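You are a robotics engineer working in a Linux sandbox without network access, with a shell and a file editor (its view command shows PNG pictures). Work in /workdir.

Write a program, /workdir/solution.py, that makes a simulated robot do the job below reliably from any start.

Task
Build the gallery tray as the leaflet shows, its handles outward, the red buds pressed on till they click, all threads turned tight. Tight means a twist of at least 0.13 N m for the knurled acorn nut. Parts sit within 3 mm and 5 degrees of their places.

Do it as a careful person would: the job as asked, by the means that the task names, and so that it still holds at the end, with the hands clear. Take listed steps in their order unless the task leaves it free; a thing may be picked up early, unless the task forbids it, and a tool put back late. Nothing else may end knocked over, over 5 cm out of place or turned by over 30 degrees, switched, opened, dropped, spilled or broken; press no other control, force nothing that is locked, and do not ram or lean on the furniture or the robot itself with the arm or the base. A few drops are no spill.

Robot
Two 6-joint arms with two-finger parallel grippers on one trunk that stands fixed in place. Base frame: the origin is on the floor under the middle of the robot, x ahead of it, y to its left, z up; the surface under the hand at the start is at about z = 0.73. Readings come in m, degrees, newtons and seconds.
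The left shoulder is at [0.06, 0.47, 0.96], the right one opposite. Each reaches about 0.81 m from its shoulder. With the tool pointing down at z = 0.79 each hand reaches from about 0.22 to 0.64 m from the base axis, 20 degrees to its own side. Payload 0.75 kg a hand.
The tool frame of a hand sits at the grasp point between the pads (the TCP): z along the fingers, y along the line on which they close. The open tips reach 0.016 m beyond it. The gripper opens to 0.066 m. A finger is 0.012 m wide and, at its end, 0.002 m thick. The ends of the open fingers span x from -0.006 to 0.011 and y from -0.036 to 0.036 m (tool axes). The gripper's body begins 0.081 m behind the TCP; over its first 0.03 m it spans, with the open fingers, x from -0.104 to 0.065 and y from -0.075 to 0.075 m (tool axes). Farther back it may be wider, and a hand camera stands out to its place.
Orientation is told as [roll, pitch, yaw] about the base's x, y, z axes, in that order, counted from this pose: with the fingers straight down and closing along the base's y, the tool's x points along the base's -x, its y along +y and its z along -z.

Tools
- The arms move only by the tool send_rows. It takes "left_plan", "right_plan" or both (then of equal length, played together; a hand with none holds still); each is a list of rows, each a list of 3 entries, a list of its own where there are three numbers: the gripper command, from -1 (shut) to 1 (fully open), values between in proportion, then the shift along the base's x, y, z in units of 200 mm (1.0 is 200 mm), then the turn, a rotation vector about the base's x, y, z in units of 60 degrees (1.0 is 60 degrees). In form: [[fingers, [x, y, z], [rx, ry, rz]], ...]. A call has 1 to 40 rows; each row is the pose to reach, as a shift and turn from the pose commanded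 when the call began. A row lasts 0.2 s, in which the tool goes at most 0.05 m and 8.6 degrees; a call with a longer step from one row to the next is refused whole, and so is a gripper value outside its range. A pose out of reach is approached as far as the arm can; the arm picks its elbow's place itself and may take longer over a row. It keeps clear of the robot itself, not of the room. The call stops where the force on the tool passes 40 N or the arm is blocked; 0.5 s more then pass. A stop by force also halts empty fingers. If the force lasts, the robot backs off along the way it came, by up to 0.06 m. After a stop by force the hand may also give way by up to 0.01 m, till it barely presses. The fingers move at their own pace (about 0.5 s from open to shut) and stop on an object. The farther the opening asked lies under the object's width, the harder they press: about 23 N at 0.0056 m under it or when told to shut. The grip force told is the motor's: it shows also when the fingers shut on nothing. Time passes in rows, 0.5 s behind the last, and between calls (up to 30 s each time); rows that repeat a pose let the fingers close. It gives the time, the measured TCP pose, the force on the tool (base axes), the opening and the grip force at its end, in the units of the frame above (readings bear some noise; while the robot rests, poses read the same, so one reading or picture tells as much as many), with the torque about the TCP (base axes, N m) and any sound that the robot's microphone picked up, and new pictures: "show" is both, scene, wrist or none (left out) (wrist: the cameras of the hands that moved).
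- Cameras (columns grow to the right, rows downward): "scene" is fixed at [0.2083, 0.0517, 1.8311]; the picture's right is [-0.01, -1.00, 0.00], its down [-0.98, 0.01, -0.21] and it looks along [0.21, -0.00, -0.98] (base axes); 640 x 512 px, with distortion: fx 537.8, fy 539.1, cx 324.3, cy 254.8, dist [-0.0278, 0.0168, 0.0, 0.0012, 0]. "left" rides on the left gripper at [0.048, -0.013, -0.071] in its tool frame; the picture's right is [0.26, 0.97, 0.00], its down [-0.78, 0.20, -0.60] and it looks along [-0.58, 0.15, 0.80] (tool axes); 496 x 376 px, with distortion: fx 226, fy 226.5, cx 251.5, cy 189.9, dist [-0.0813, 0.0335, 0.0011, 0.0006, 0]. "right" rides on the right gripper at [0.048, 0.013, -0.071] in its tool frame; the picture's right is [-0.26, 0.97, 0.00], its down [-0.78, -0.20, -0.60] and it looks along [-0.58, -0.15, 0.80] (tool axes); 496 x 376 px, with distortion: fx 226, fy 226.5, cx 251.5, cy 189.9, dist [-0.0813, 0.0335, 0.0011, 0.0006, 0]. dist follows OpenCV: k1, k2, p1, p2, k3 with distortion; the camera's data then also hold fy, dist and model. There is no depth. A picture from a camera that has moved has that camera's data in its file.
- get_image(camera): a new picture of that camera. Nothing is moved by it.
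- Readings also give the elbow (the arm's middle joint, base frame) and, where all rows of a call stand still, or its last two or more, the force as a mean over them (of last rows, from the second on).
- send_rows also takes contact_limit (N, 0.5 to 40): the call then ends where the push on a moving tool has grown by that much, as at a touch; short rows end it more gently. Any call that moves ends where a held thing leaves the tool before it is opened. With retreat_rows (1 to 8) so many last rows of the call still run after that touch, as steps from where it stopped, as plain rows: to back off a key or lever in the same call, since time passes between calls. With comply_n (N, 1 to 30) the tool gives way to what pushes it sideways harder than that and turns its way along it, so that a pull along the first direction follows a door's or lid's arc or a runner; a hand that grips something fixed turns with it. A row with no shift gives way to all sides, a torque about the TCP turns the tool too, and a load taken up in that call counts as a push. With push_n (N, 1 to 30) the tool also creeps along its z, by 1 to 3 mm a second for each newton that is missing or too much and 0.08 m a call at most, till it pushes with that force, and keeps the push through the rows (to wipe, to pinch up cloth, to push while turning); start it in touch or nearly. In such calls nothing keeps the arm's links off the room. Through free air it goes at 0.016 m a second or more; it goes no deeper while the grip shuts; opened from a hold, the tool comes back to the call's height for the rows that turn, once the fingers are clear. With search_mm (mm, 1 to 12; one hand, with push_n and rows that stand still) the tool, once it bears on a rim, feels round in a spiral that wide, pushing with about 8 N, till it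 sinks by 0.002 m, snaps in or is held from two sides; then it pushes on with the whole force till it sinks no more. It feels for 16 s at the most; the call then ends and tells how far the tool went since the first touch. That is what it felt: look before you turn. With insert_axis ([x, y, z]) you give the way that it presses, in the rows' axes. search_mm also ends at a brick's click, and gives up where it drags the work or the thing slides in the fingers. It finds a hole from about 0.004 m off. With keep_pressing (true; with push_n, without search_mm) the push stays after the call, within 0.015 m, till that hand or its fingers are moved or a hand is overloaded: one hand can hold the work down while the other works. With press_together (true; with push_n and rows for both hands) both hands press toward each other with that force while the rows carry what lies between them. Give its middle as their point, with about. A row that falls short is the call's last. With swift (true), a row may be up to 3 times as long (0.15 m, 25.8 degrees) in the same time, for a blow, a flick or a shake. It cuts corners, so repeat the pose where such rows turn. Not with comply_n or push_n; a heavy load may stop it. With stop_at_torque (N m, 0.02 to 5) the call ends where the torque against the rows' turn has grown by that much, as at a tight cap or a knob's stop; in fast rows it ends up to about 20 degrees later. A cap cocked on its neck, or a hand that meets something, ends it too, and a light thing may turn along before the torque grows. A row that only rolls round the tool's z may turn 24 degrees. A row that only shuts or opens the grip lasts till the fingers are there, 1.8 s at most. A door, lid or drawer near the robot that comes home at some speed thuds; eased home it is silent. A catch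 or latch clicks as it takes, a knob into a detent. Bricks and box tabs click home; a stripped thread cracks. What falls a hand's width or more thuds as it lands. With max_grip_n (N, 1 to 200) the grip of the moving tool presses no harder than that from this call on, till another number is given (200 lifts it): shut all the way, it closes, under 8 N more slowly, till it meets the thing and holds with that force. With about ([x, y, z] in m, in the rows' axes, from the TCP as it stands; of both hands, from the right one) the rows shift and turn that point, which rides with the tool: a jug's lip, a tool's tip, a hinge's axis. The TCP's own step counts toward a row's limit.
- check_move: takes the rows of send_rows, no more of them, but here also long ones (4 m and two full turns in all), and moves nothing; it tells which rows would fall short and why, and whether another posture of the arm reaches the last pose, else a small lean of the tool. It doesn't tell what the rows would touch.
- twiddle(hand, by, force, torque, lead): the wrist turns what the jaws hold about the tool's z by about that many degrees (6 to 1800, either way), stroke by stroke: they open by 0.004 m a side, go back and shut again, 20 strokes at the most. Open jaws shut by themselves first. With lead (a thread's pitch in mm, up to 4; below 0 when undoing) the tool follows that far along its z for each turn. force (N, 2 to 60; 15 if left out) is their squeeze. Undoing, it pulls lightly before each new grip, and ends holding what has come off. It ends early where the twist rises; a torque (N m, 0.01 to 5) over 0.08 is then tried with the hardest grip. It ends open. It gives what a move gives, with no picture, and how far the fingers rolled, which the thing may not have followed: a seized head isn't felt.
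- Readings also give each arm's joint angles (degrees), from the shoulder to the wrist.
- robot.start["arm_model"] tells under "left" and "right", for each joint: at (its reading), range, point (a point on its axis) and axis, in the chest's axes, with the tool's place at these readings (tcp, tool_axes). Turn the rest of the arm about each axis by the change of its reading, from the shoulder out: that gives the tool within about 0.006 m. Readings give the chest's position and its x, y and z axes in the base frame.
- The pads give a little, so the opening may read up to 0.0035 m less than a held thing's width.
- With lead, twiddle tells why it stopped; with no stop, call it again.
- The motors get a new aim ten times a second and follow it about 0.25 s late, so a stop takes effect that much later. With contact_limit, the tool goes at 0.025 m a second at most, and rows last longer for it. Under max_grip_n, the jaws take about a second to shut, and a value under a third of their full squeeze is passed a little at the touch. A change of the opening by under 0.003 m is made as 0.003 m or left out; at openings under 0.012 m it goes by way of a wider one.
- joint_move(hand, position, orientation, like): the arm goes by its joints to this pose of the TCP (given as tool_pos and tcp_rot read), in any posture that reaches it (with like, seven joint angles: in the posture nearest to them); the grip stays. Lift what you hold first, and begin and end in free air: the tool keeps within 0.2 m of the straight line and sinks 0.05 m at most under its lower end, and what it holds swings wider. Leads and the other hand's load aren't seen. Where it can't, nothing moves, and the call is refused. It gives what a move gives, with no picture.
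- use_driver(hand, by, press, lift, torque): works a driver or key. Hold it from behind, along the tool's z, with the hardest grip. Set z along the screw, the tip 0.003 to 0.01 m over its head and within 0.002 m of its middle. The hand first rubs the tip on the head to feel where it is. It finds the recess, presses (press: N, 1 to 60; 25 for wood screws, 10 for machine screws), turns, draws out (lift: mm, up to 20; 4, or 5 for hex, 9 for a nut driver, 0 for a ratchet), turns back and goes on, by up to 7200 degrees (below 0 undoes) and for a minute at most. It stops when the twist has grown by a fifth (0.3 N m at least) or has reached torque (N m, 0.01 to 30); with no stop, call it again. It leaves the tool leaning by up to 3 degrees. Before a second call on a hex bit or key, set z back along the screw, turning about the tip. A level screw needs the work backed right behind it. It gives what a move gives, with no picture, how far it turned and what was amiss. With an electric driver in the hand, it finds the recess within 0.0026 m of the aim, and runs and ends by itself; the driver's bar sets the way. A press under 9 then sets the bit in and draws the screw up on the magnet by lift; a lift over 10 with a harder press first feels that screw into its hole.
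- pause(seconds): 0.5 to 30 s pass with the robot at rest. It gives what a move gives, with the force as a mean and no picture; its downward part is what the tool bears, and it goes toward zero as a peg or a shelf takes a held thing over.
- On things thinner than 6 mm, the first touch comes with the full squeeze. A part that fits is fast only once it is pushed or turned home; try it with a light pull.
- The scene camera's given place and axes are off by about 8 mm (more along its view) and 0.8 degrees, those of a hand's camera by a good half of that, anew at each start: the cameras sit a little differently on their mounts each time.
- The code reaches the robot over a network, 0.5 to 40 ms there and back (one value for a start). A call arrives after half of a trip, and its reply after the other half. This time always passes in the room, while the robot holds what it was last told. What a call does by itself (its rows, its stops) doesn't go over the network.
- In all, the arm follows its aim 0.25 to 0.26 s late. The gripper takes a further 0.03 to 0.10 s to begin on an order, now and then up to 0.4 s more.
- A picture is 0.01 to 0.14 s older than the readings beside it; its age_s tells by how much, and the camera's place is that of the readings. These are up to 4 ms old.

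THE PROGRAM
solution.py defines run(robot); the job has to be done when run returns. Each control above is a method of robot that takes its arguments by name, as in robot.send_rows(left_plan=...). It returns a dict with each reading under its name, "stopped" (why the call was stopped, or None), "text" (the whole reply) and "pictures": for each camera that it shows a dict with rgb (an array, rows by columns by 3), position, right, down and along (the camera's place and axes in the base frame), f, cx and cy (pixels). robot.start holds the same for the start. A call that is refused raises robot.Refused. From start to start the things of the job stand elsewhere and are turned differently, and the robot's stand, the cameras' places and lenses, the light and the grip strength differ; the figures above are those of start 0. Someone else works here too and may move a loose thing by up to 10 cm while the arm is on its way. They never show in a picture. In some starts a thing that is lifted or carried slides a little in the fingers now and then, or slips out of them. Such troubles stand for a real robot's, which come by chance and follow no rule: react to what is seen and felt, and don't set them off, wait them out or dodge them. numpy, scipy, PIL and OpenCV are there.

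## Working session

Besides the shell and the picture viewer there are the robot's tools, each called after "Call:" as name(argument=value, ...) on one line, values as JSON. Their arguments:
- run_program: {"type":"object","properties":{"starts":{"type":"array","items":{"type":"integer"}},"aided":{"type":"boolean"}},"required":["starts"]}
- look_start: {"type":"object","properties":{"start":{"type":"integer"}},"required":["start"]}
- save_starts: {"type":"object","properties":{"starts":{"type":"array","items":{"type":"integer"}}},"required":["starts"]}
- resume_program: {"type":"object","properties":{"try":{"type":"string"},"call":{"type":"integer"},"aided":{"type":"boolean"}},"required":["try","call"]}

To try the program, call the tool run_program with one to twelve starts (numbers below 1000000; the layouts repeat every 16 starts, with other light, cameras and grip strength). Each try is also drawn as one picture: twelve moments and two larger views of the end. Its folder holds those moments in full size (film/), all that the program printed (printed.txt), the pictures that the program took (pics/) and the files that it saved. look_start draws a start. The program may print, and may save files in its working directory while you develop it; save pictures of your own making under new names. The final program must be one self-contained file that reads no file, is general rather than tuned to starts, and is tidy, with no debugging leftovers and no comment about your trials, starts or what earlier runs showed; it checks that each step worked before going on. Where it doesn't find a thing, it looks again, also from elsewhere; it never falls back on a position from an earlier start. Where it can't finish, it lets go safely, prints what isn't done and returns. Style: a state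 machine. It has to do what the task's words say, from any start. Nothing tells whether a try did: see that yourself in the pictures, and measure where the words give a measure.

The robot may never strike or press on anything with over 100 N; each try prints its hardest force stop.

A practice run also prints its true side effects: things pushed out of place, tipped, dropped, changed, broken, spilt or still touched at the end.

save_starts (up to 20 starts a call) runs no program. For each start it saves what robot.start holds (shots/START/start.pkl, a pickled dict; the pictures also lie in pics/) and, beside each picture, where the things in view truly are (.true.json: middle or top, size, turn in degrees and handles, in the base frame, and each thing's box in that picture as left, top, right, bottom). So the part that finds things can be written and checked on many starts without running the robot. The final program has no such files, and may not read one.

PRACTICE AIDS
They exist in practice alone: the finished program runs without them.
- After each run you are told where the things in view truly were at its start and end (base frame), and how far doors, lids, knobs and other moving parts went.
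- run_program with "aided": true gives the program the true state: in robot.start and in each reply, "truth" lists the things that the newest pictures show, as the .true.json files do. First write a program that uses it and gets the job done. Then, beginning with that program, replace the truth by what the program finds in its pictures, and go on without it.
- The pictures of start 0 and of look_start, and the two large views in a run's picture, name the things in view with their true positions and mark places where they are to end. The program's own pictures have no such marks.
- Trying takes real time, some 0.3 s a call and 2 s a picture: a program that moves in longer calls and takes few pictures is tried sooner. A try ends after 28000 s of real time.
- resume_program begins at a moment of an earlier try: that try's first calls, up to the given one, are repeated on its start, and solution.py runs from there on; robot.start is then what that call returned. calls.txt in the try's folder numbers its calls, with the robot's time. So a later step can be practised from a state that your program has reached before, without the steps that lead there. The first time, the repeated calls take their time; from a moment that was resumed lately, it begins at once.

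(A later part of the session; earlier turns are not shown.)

```bash
cd /workdir && df -h . | tail -1 && grep -c . runs/022_start16/calls.txt && grep -v send_rows runs/022_start16/calls.txt | tail -3; ls runs/022_start16/pics | head -5; grep -n "class Inst" -A8 l1.py | head -20; python - <<'E'
import pickle
from l1 import *
P,Is=pickle.load(open('v/L005_start20.pkl','rb'))
for o in Is: print(o.kind,o.p.round(3),end='; ')
L=pickle.load(open('runs/021_start16/log.pkl','rb'))
print([e[-1].get('stopped') for e in L if isinstance(e[-1],dict) and e[-1].get('stopped')], L[3][-1]['text'] if isinstance(L[3][-1],dict) else L[3])
E
```

```text
/dev/vda        252G  4.2G   77G   6% /
268
264 306.0 s get_image
266 307.8 s get_image
268 309.5 s get_image
270_left.json
270_left.png
275_left.json
275_left.png
281_left.json
mat [0.474 0.095 0.74 ]; frame [0.54  0.095 0.74 ]; plate [0.539 0.388 0.74 ]; baluster [0.403 0.225 0.74 ]; baluster [0.325 0.241 0.74 ]; baluster [0.352 0.344 0.74 ]; baluster [0.301 0.059 0.73 ]; baluster [0.298 0.189 0.73 ]; baluster [0.39  0.381 0.74 ]; rail [ 0.54  -0.202  0.747]; handle [ 0.39  -0.297  0.739]; handle [0.329 0.504 0.74 ]; rosette [ 0.403 -0.04   0.74 ]; rosette [ 0.308 -0.048  0.738]; nut [ 0.336 -0.01   0.749]; nut [ 0.389 -0.206  0.75 ]; nut [ 0.286 -0.141  0.74 ]; bud [0.328 0.173 0.748]; bud [0.365 0.209 0.748]; nut [ 0.344 -0.139  0.738]; [] t: 271.9
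left_tool_pos: [0.4937, 0.1643, 0.8266]
left_tcp_rot: [4.0, -0.1, 127.4]
left_force: [6.4, -4.1, -2.6]
left_wrist_torque: [-0.09, -0.01, 0.01]
left_opening: 0.0282
left_finger_force: 0.1
left_joint angles: [33.8, 44.9, 0.0, 65.5, 3.9, 71.0, 159.9]
left_elbow: [0.271, 0.329, 1.1302]
right_tool_pos: [0.3042, -0.3482, 0.9626]
right_tcp_rot: [1.6, -1.4, 0.3]
right_force: [-0.3, -0.3, 0.5]
right_wrist_torque: [0.0, -0.01, -0.01]
right_opening: 0.0318
right_finger_force: 0.1
right_joint angles: [25.9, -14.1, 0.0, 124.2, 0.9, 68.0, 25.3]
right_elbow: [0.0458, -0.477, 1.265]
left joints allow a turn about the tool's z of: [330.0, -10.0]
chest position: [-0.0001, -0.0002, 0.9601]
chest axes: [[1.0, 0.0, 0.0], [0.0, 1.0, 0.0], [0.0, 0.0, 1.0]]
```

```bash
cd /workdir && ls && wc -l src/* && cat build.py
```

```text
__pycache__
arm.py
base0.py
build.py
core.py
ds
efit.py
fing0.py
g0.py
kin.py
l1.py
l2.py
l3.py
l4.py
lab.py
lay.py
mdl.py
mont.py
o1.py
o2.py
pics
runs
shots
shp.py
solution.py
src
start0
t1.py
t10.py
t11.py
t12.py
t2.py
t3.py
t4.py
t5.py
t6.py
t7.py
t8.py
t9.py
train.py
v
xp.py
    67 src/a_geom.py
   159 src/b_models.py
   201 src/c_view.py
   393 src/d_world.py
   247 src/e_arm.py
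   372 src/f_plan.py
   421 src/g_work.py
   256 src/h_job.py
  2116 total
import glob,pickle,numpy as np,zlib,base64,sys,os
def blob(f):
    out=b''
    for w in pickle.load(open(f,'rb')):
        sc=np.maximum(abs(w[:-1]).max(0),1e-8)/63;out+=np.r_[sc,w[-1]].astype('<f4').tobytes()+np.round(w[:-1]/sc).astype('i1').tobytes()
    s=base64.b85encode(zlib.compress(out,9)).decode();return '\n'.join(s[i:i+118] for i in range(0,len(s),118))
wf=open('v/current').read().strip()
src=''.join(open(f).read() for f in sorted(glob.glob('src/[a-z]_*.py')))
src+='\n\n# The segmenter\'s weights: per layer float32 scales and biases, then int8 steps; deflated, in base 85.\nWEIGHTS = r"""\n'+blob(wf)+'\n"""\n'
open(sys.argv[1] if len(sys.argv)>1 else 'core.py','w').write(src);print(len(src),wf)
```

```bash
cd /workdir && cat src/a_geom.py src/b_models.py
```

```text
import base64
import zlib
from collections import Counter, namedtuple
from contextlib import contextmanager

import cv2
import numpy as np
from scipy.spatial.transform import Rotation

MM = 1e-3
DEG = np.pi / 180
UP = np.array([0., 0., 1.])


# ---------------------------------------------------------------- geometry

def unit(v):
    return v / np.maximum(np.linalg.norm(v, axis=-1, keepdims=True), 1e-12)


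def norm(v):
    return float(np.linalg.norm(v))


def turn(vector):
    """Rotation matrix of a rotation vector."""
    return cv2.Rodrigues(np.asarray(vector, float))[0]


def turn_of(R):
    """Rotation vector of a rotation matrix."""
    return Rotation.from_matrix(R).as_rotvec()


def rot_y(a):
    c, s = np.cos(a), np.sin(a)
    return np.array([[c, 0, s], [0, 1, 0], [-s, 0, c]])


def rot_z(a):
    c, s = np.cos(a), np.sin(a)
    return np.array([[c, -s, 0], [s, c, 0], [0, 0, 1]])


def skew(v):
    return np.array([[0, -v[2], v[1]], [v[2], 0, -v[0]], [-v[1], v[0], 0]])


def swing(a, b):
    """The smallest rotation that takes direction a to direction b."""
    axis = np.cross(a, b)
    if norm(axis) < 1e-9:
        axis = np.cross(a, [.6, .48, .64]) * 1e-9
    return turn(unit(axis) * np.arctan2(norm(axis), a @ b))


def heading(v):
    return np.arctan2(v[1], v[0])


def level(angle):
    """The level direction with this heading."""
    return np.array([np.cos(angle), np.sin(angle), 0.])


def tilt_of(R):
    return np.arccos(np.clip(R[2, 2], -1, 1))


# ---------------------------------------------------------------- the parts' shapes

(OTHER, FINGER, MAT, FRAME_TOP, FRAME_SIDE, STUD, FLOOR, RIM, RAIL_TOP, RAIL_SIDE, HANDLE_TOP, HANDLE_SIDE, LOOP,
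 BALUSTER_SIDE, BALUSTER_END, ROSETTE_FACE, ROSETTE_SIDE, NUT_SIDE, NUT_BASE, NUT_DOME, BUD_SIDE, BUD_BASE,
 HOLE) = range(23)


class Surface:
    """A skin of quads over rows of points (mm), with a picture class for each band between two rows."""

    def __init__(self, rows, classes, spacing=3.):
        rows = np.array(rows, float) * MM
        bands, around = rows.shape[0] - 1, rows.shape[1]
        ahead = np.roll(rows, -1, 1)
        self.quads = np.stack([rows[:-1], ahead[:-1], ahead[1:], rows[1:]], 2).reshape(-1, 4, 3)
        self.normals = unit(np.cross(self.quads[:, 2] - self.quads[:, 0], self.quads[:, 3] - self.quads[:, 1]))
        self.offsets = (self.normals * self.quads.mean(1)).sum(1)
        self.classes = np.repeat(np.broadcast_to(classes, bands), around)
        self.centre = (rows.min((0, 1)) + rows.max((0, 1))) / 2
        self.radius = np.linalg.norm(rows - self.centre, axis=2).max()
        face = np.arange(bands * around).reshape(bands, around)
        rim = np.pad(face, ((1, 1), (0, 0)), constant_values=-1)
        sides = np.c_[np.r_[rim[:-1].ravel(), face.ravel()], np.r_[rim[1:].ravel(), np.roll(face, 1, 1).ravel()]]
        starts = np.r_[rows.reshape(-1, 3), rows[:-1].reshape(-1, 3)]
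        spans = np.r_[ahead.reshape(-1, 3), rows[1:].reshape(-1, 3)] - starts
        pieces = np.ceil(np.linalg.norm(spans, axis=1) / (spacing * MM) - 1e-6).astype(int)
        edge = np.repeat(np.arange(len(spans)), pieces)
        rank = np.arange(len(edge)) - np.repeat(np.cumsum(pieces) - pieces, pieces)
        self.spans = spans[edge] / pieces[edge, None]
        self.points = starts[edge] + self.spans * (rank[:, None] + .5)
        self.sides = sides[edge]

    def outline(self, eye):
        """Which edge pieces are a silhouette or a border between classes from this eye."""
        shown = np.r_[np.where(self.normals @ eye > self.offsets + 1e-7, self.classes, -1), -1][self.sides]
        return shown[:, 0] != shown[:, 1]

    def cast(self, eye, rays):
        """The rays that meet the surface, with the distance and the class of each."""
        to = self.centre - eye
        reach = to @ to - self.radius ** 2
        near = np.flatnonzero(rays @ to > np.sqrt(reach)) if reach > 0 else np.arange(len(rays))
        height = self.offsets - self.normals @ eye
        front = np.flatnonzero(height < -1e-7)
        if not len(near) or not len(front):
            return near[:0], np.zeros(0), near[:0]
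        corners = self.quads[front] - eye
        walls = np.cross(corners, np.roll(corners, -1, 1)).astype('f4')
        picked = rays[near].astype('f4')
        inside = picked @ walls[:, 0].T <= 1e-12
        for k in (1, 2, 3):
            inside &= picked @ walls[:, k].T <= 1e-12
        ray, face = np.nonzero(inside)
        ray, face = near[ray], front[face]
        distance = height[face] / np.minimum((rays[ray] * self.normals[face]).sum(1), -1e-9)
        order = np.argsort(-distance)
        return ray[order], distance[order], self.classes[face[order]]


def lathe(profile, classes, at=(0, 0), around=24):
    """A solid of revolution from (radius, height) pairs that run from below, round the outside, to the top."""
    angles = np.arange(around) * 2 * np.pi / around
    grow = 1 + (1 - np.cos(np.pi / around)) * 2 / 3
    return Surface([np.c_[at[0] + grow * r * np.cos(angles), at[1] + grow * r * np.sin(angles), np.full(around, z)]
                    for r, z in profile], classes)


def hole(radius, height, at=(0, 0), down=False):
    return lathe([(0, height - .05), (radius, height - .05)] if down else [(radius, height + .05), (0, height + .05)],
                 HOLE, at, 12)


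def slab(profile, classes, spacing=3.):
    """The like of a lathe for rounded oblongs: (half length, half width, corner radius, height)."""
    quarter = np.repeat(np.arange(4), 5)
    angles = (quarter + np.tile(np.linspace(0, 1, 5), 4)) * np.pi / 2
    sx, sy = np.array([1, -1, -1, 1])[quarter], np.array([1, 1, -1, -1])[quarter]
    return Surface([np.c_[sx * (a - r) + r * np.cos(angles), sy * (b - r) + r * np.sin(angles), np.full(20, z)]
                    for a, b, r, z in profile], classes, spacing)


def band(outer, inner, low, high, side, top):
    return slab([(*outer, low), (*outer, high), (*inner, high), (*inner, low)], [side, top, side])


def tube(path, radii):
    path = np.array(path, float)
    along = unit(np.gradient(path, axis=0))
    across = unit(np.cross(along[0], along[len(path) // 2]))
    angles = np.arange(10)[:, None] * np.pi / 5
    return Surface([p + r * (np.cos(angles) * across + np.sin(angles) * np.cross(t, across))
                    for p, t, r in zip(path, along, radii)], LOOP)


def finger(side):
    rows = [[(x, side * y, z) for x, y in ((far, pad), (near, pad), (near, back), (far, back))][::-side]
            for z, far, near, pad, back in ((-25, -15.7, 17, 4.1, 19.9), (16.2, -.72, 9.1, 0, 2.05), (16.2, 4, 4, 1, 1))]
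    return Surface([r[::-1] for r in rows], FINGER, 2.)


CORNER_STUDS = [(112, 45), (-112, 45), (-112, -45), (112, -45)]
MIDDLE_STUDS = [(0, 72), (0, -72)]
STUDS = CORNER_STUDS + MIDDLE_STUDS
HALF_LOOP = [(2.2, 26.9, 6.6), (16.3, 25.7, 15.4), (26.9, 19.2, 23.1), (32.1, 11.3, 26.1)]
HALF_BALUSTER = [(0, 0), (8.58, 0), (8.58, 2.5), (5.67, 5.2), (7.64, 10)]
SHAPES = {
    'mat': [slab([(435.4, 160.3, .1, 0), (0, 0, 0, 0)], MAT, 6.)],
    'frame': [band((120.2, 80.2, 12.3), (103.8, 63.8, 5.8), 14.5, 22, FRAME_SIDE, FRAME_TOP)]
    + [lathe([(2.7, 22), (2.7, 66.2), (2.93, 66.5), (2.93, 76.8), (2, 78), (0, 78)], STUD, at, 12)
       for at in CORNER_STUDS]
    + [lathe([(2.6, 22), (2.6, 74.4), (1.5, 75.6), (0, 75.6)], STUD, at, 12) for at in MIDDLE_STUDS]
    + [lathe([(4.7, 0), (8.2, 3), (9.4, 6), (8.2, 9), (5.7, 14.5)], FRAME_SIDE, (x, y), 12)
       for x in (109, -109) for y in (69, -69)],
    'plate': [slab([(132.6, 92.5, 4.9, 0), (132.6, 92.5, 4.9, 14), (130.5, 90.4, 2.8, 14), (130.5, 90.4, 2.8, 2.5),
                    (0, 0, 0, 2.5)], [RIM, RIM, RIM, FLOOR])] + [hole(3.5, 2.5, at) for at in STUDS],
    'rail': [band((124.85, 79.1, 10.5), (104.4, 64.5, 5), 0, 8, RAIL_SIDE, RAIL_TOP)]
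    + [hole(3.4, 8, at) for at in STUDS],
    'handle': [slab([(9.6, 55.1, 8, 0), (9.6, 55.1, 8, 8), (0, 0, 0, 8)], [HANDLE_SIDE, HANDLE_TOP]),
               hole(3.5, 8, (0, 45)), hole(3.5, 8, (0, -45)),
               tube(HALF_LOOP + [(34.6, 0, 27.5)] + [(x, -y, z) for x, y, z in HALF_LOOP[::-1]],
                    [2.9, 3.4, 3.5, 3.9, 4.5, 3.9, 3.5, 3.4, 2.9])],
    'baluster': [lathe(HALF_BALUSTER + [(7.9, 15)] + [(r, 30 - z) for r, z in HALF_BALUSTER[::-1]],
                       [BALUSTER_END] + [BALUSTER_SIDE] * 8 + [BALUSTER_END]), hole(3.9, 30), hole(3.9, 0, down=True)],
    'rosette': [lathe([(0, 0), (11.8, 0), (11.8, 8), (0, 8)], [ROSETTE_FACE, ROSETTE_SIDE, ROSETTE_FACE]),
                hole(3.9, 8), hole(3.9, 0, down=True)],
    'nut': [lathe([(0, 0), (9.1, 0), (9.1, 14.2), (7, 14.2), (5.6, 19.5), (3.6, 22.5), (0, 24.1)],
                  [NUT_BASE, NUT_SIDE] + [NUT_DOME] * 4), hole(4, 0, down=True)],
    'bud': [lathe([(0, 0), (7.4, 0), (7.9, 4), (7.6, 9), (6.1, 14), (2.9, 18), (0, 20.2)], [BUD_BASE] + [BUD_SIDE] * 5),
            hole(3.6, 0, down=True)],
    'finger+': [finger(1)],
    'finger-': [finger(-1)],
}
CLASSES = {kind: sorted({int(c) for s in shape for c in s.classes} - {HOLE}) for kind, shape in SHAPES.items()}
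CLOUDS = {kind: np.concatenate([s.points for s in shape]) for kind, shape in SHAPES.items()}
COUNT = {'frame': 1, 'plate': 1, 'rail': 1, 'handle': 2, 'baluster': 6, 'nut': 4, 'rosette': 2, 'bud': 2}
RADIUS = {'baluster': 8.5 * MM, 'nut': 9.1 * MM, 'rosette': 12 * MM, 'bud': 7.9 * MM}
HEIGHT = {'baluster': 30 * MM, 'nut': 24 * MM, 'rosette': 8 * MM, 'bud': 20 * MM}
RESTING_TILTS = {'baluster': (90,), 'nut': (90, 122), 'rosette': (22, 43, 90), 'bud': (90, 110)}
FEET = {kind: np.array([(x * a, y * b, 0) for a in (1, -1) for b in (1, -1)]) * MM for kind, x, y in (
    ('frame', 111, 71), ('plate', 25, 25), ('handle', 9, 12), ('baluster', 4, 4), ('nut', 4, 4), ('rosette', 4, 4),
    ('bud', 4, 4))}
TABLE_TOP = .73
MAT_TOP = .74
BOARD = np.array([438, 164]) * MM


def cast(models, eye, rays):
    """For each ray the distance, class and index of the nearest of the models (kind, R, p) that it meets."""
    distance, classes, which = np.full(len(rays), 9.), np.zeros(len(rays), int), np.full(len(rays), -1)
    for index, (kind, R, p) in enumerate(models):
        own_eye, own_rays = (eye - p) @ R, rays @ R
        for surface in SHAPES[kind]:
            ray, far, met = surface.cast(own_eye, own_rays)
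            nearer = far < distance[ray]
            ray = ray[nearer]
            distance[ray], classes[ray], which[ray] = far[nearer], met[nearer], index
    return distance, classes, which
```

```bash
cd /workdir && cat src/c_view.py
```

```text
# ---------------------------------------------------------------- pictures

class Segmenter:
    """A small U-net that scores every second pixel of a hand camera's picture for each class."""

    WIDTHS = (24, 40, 56, 72)
    DOWN_BLOCKS = (1, 1, 1, 3)
    UP_BLOCKS = (1, 2, 2)

    def __init__(self):
        widths, sizes = self.WIDTHS, [(4, 3, self.WIDTHS[0])]
        for stage, width in enumerate(widths):
            sizes += [(2, widths[stage - 1], width)] * (stage > 0) + [(3, width, width)] * self.DOWN_BLOCKS[stage]
        for stage in (2, 1, 0):
            sizes += [(1, widths[stage + 1], widths[stage])]
            sizes += [(3, widths[stage], widths[stage])] * self.UP_BLOCKS[stage]
        sizes += [(1, widths[0], 32), (1, 32, HOLE + 1)]
        data, at, self.layers = zlib.decompress(base64.b85decode(''.join(WEIGHTS.split()))), 0, []
        for size, inputs, outputs in sizes:
            scale, bias = np.frombuffer(data, '<f4', 2 * outputs, at).reshape(2, -1)
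            steps = np.frombuffer(data, 'i1', size * size * inputs * outputs, at + 8 * outputs)
            at += 8 * outputs + len(steps)
            self.layers.append((size, steps.reshape(-1, outputs) * scale, bias))

    def __call__(self, rgb):
        layers = iter(self.layers)

        def convolve(x, rectify=True):
            size, weights, bias = next(layers)
            stride = 2 - size % 2
            margin = (size - stride) // 2
            x = np.pad(np.maximum(x, 0) if rectify else x, ((margin, margin), (margin, margin), (0, 0)))
            windows = np.lib.stride_tricks.sliding_window_view(x, (size, size), (0, 1))[::stride, ::stride]
            rows = windows.transpose(0, 1, 3, 4, 2).reshape(-1, len(weights))
            return (rows @ weights + bias).reshape(*windows.shape[:2], -1)

        height, width = rgb.shape[:2]
        x = convolve(np.pad(rgb, ((0, -height % 16), (0, -width % 16), (0, 0)), 'edge').astype('f4') / 64 - 1.7, False)
        skips = []
        for stage, blocks in enumerate(self.DOWN_BLOCKS):
            if stage:
                x = convolve(x)
            for _ in range(blocks):
                x = x + convolve(x)
            skips.append(x)
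        for stage in (2, 1, 0):
            x = convolve(x).repeat(2, 0).repeat(2, 1) + skips[stage]
            for _ in range(self.UP_BLOCKS[stage]):
                x = x + convolve(x)
        return convolve(convolve(x))[:height // 2, :width // 2]


class Outline:
    """Points on the visible outline of a model, with the class inside each and the picture's normal outward."""

    def __init__(self, points, normals, classes, beyond, weights):
        self.points, self.normals, self.classes, self.beyond, self.weights = points, normals, classes, beyond, weights


class View:
    """One picture of a hand camera as class maps of half its size. R and eye are the camera's believed pose."""

    def __init__(self, hand, picture, scores):
        self.hand, self.joints, self.opening = hand, hand.joints.copy(), hand.opening
        self.focal = np.array([picture['f'], picture.get('fy', picture['f'])])
        self.centre = np.array([picture['cx'], picture['cy']])
        self.lens = np.array(picture.get('dist', np.zeros(5)), float)
        self.size = np.array(picture['rgb'].shape[1::-1])
        scores = np.ascontiguousarray(scores.transpose(2, 0, 1))
        self.labels, top = scores.argmax(0), scores.max(0)
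        second = np.where(scores == top, -99, scores).max(0)
        self.margins = (scores - np.where(scores == top, second, top)).reshape(-1, scores.shape[2])
        self.chances = np.exp(np.maximum(scores - top, -30))
        self.chances /= self.chances.sum(0)
        self.R, self.eye = np.eye(3), np.zeros(3)

    def project(self, points):
        seen = (points - self.eye) @ self.R
        x, y = np.moveaxis(seen[..., :2] / np.maximum(seen[..., 2:], 1e-3), -1, 0)
        r2 = np.minimum(x * x + y * y, 4)
        k1, k2, p1, p2, _ = self.lens
        gain = 1 + r2 * (k1 + r2 * k2)
        return self.centre + self.focal * np.stack([x * gain + 2 * p1 * x * y + p2 * (r2 + 2 * x * x),
                                                    y * gain + 2 * p2 * x * y + p1 * (r2 + 2 * y * y)], -1)

    def rays(self, pixels):
        matrix = np.array([[self.focal[0], 0, self.centre[0]], [0, self.focal[1], self.centre[1]], [0, 0, 1]])
        flat = cv2.undistortPointsIter(np.asarray(pixels, float).reshape(-1, 1, 2), matrix, self.lens, None, None,
                                       (cv2.TERM_CRITERIA_COUNT, 10, 0)).reshape(-1, 2)
        return unit(np.c_[flat, np.ones(len(flat))]) @ self.R.T

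    def shows(self, points, border=3):
        pixels, ahead = self.project(points), (points - self.eye) @ self.R[:, 2]
        inside = ((pixels > border) & (pixels < self.size - 1 - border)).all(-1)
        return inside & (ahead > np.maximum(.02, .5 * np.linalg.norm(points - self.eye, axis=-1)))

    def label_at(self, pixels):
        cells = np.clip((pixels + .5) / 2, 0, self.size // 2 - 1).astype(int)
        return self.labels[cells[..., 1], cells[..., 0]]

    def outline(self, model, others, reach):
        """The part of a model's outline that is in the picture, within reach (m) and hidden by nothing."""
        kind, R, p = model
        edges = [s.outline((self.eye - p) @ R) for s in SHAPES[kind]]
        own = np.concatenate([s.points[e] for s, e in zip(SHAPES[kind], edges)])
        spans = np.concatenate([s.spans[e] for s, e in zip(SHAPES[kind], edges)])
        points = own @ R.T + p
        distance = np.linalg.norm(points - self.eye, axis=1)
        keep = self.shows(points) & (distance < reach)
        if kind.startswith('finger'):
            keep &= own[:, 2] > -12 * MM
        if keep.sum() < 6:
            return None
        own, points, distance = own[keep], points[keep], distance[keep]
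        pixels = self.project(points)
        along = (self.project(points + spans[keep] @ R.T / 100) - pixels) * 100
        normals = unit(along[:, ::-1] * [1, -1])
        sides = np.stack([pixels - .5 * normals, pixels + .5 * normals], 1)
        far, classes, which = (a.reshape(-1, 2) for a in cast([model] + others, self.eye, self.rays(sides)))
        flip = (which[:, 1] == 0) & ((which[:, 0] != 0) | (classes[:, 0] == HOLE) | (far[:, 1] < far[:, 0] - 4 * MM))
        normals[flip], classes[flip], which[flip] = -normals[flip], classes[flip, ::-1], which[flip, ::-1]
        keep = (which[:, 0] == 0) & (classes[:, 0] != classes[:, 1]) & (far.min(1) > distance - 4 * MM)
        if not kind.startswith('finger'):
            keep &= (self.label_at(pixels + 2 * normals) != FINGER) | (which[:, 1] == 0) | (classes[:, 1] == FINGER)
            keep &= self.label_at(pixels - 2 * normals) != FINGER
        if kind == 'mat':
            keep &= (self.label_at(pixels + 2 * normals) <= MAT) & (self.label_at(pixels - 2 * normals) <= MAT)
        weights = np.minimum(np.linalg.norm(along, axis=1) / 3, 1.5)
        if weights[keep].sum() < 5:
            return None
        return Outline(own[keep], normals[keep], classes[keep, 0], classes[keep, 1], weights[keep])

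    def borders(self, pixels, outline, reach):
        """How far along each normal, within reach (pixels), the inner class ends; nan where it doesn't."""
        steps = np.arange(-np.ceil(reach.max()), np.ceil(reach.max()) + 1)
        probes = pixels[:, None] + steps[:, None] * outline.normals[:, None]
        cells = np.clip((probes - .5) / 2, 0, self.size // 2 - 1).astype('f4')
        cells[..., 1] += outline.classes[:, None] * len(self.labels)
        margin = cv2.remap(self.margins, cells, None, cv2.INTER_LINEAR)
        ends = (margin[:, :-1] > 0) & (margin[:, 1:] <= 0)
        offsets = steps[:-1] + margin[:, :-1] / np.maximum(margin[:, :-1] - margin[:, 1:], 1e-6)
        offsets = np.where(ends & (abs(offsets) < reach[:, None]), offsets, np.inf)
        offsets = offsets[np.arange(len(pixels)), abs(offsets).argmin(1)]
        past = pixels + (np.nan_to_num(offsets, posinf=0) + 1.5)[:, None] * outline.normals
        beyond = self.label_at(past)
        covered = (beyond == FINGER) & (outline.beyond != FINGER) & (outline.classes != FINGER)
        covered |= (outline.classes == MAT) & (beyond != OTHER)
        return np.where(np.isfinite(offsets) & ~covered, offsets, np.nan)


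class Fit:
    """A model moved, within its doubt (6 x 6), till its outline lies on the borders of the picture's classes.

    share is how much of the outline then agrees, present how much of it shows the model's classes at all,
    strain how far the move goes against the doubt; information and pull describe the measurement.
    """

    def __init__(self, view, model, doubt, others, reach=.5):
        kind, self.R, self.p = model
        self.shift, self.size, self.share, self.present, self.strain = np.zeros(6), 0., 0., 0., 0.
        self.taken = False
        prior = np.diag([0.] * 6 + [1 / .2 ** 2] + [1 / .12 ** 2] * 2)
        prior[:6, :6] = np.linalg.inv(doubt)
        outline, moved = None, np.inf
        for stage in range(8):
            if moved > 1:
                outline, moved = view.outline((kind, self.R, self.p), others, reach), 0
            if outline is None:
                self.size = 0.
                return
            points = outline.points @ self.R.T + self.p
            pixels = view.project(points)
            slope = ((view.project(points + 1e-5 * np.eye(3)[:, None]) - pixels) * outline.normals).sum(-1).T / 1e-5
            J = np.c_[slope, np.cross(points - self.p, slope), np.ones(len(points)), outline.normals]
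            spread = np.sqrt(((J[:, :6] @ doubt) * J[:, :6]).sum(1))
            search = np.maximum(np.minimum(3 * spread + 2, 60) * .55 ** stage, 2.5)
            offsets = view.borders(pixels, outline, search)
            found, offsets, step = np.isfinite(offsets), np.nan_to_num(offsets), np.zeros(9)
            for _ in range(4):
                miss = offsets - J @ step
                weights = found * outline.weights / (.16 * search) ** 2 / (1 + (miss / (.3 * search)) ** 2) / 2
                H, b = J.T @ (J * weights[:, None]), J.T @ (weights * offsets)
                step = np.linalg.solve(H + prior, b - prior[:, :6] @ self.shift)
            b += H[:, :6] @ self.shift
            self.shift += step[:6]
            self.p, self.R = model[2] + self.shift[:3], turn(self.shift[3:]) @ model[1]
            change = abs(J[:, :6] @ step[:6]).max()
            moved += change
            if search.max() <= 2.5 and change < .5:
                break
        self.size = outline.weights.sum()
        self.share = outline.weights @ (found & (abs(offsets - J @ step) < 1.3)) / self.size
        inner = view.label_at(pixels - 1.5 * outline.normals)
        self.present = outline.weights @ np.isin(inner, CLASSES[kind] + [HOLE]) / self.size
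        self.strain = self.shift @ prior[:6, :6] @ self.shift
        blur = H[:6, 6:] @ np.linalg.inv((H + prior)[6:, 6:])
        H, b = H[:6, :6] - blur @ H[6:, :6], b[:6] - blur @ b[6:]
        floor = np.linalg.inv(np.eye(6) + H @ np.diag([(.08 * MM) ** 2] * 3 + [(.04 * DEG) ** 2] * 3))
        self.information, self.pull = floor @ H, floor @ b
```

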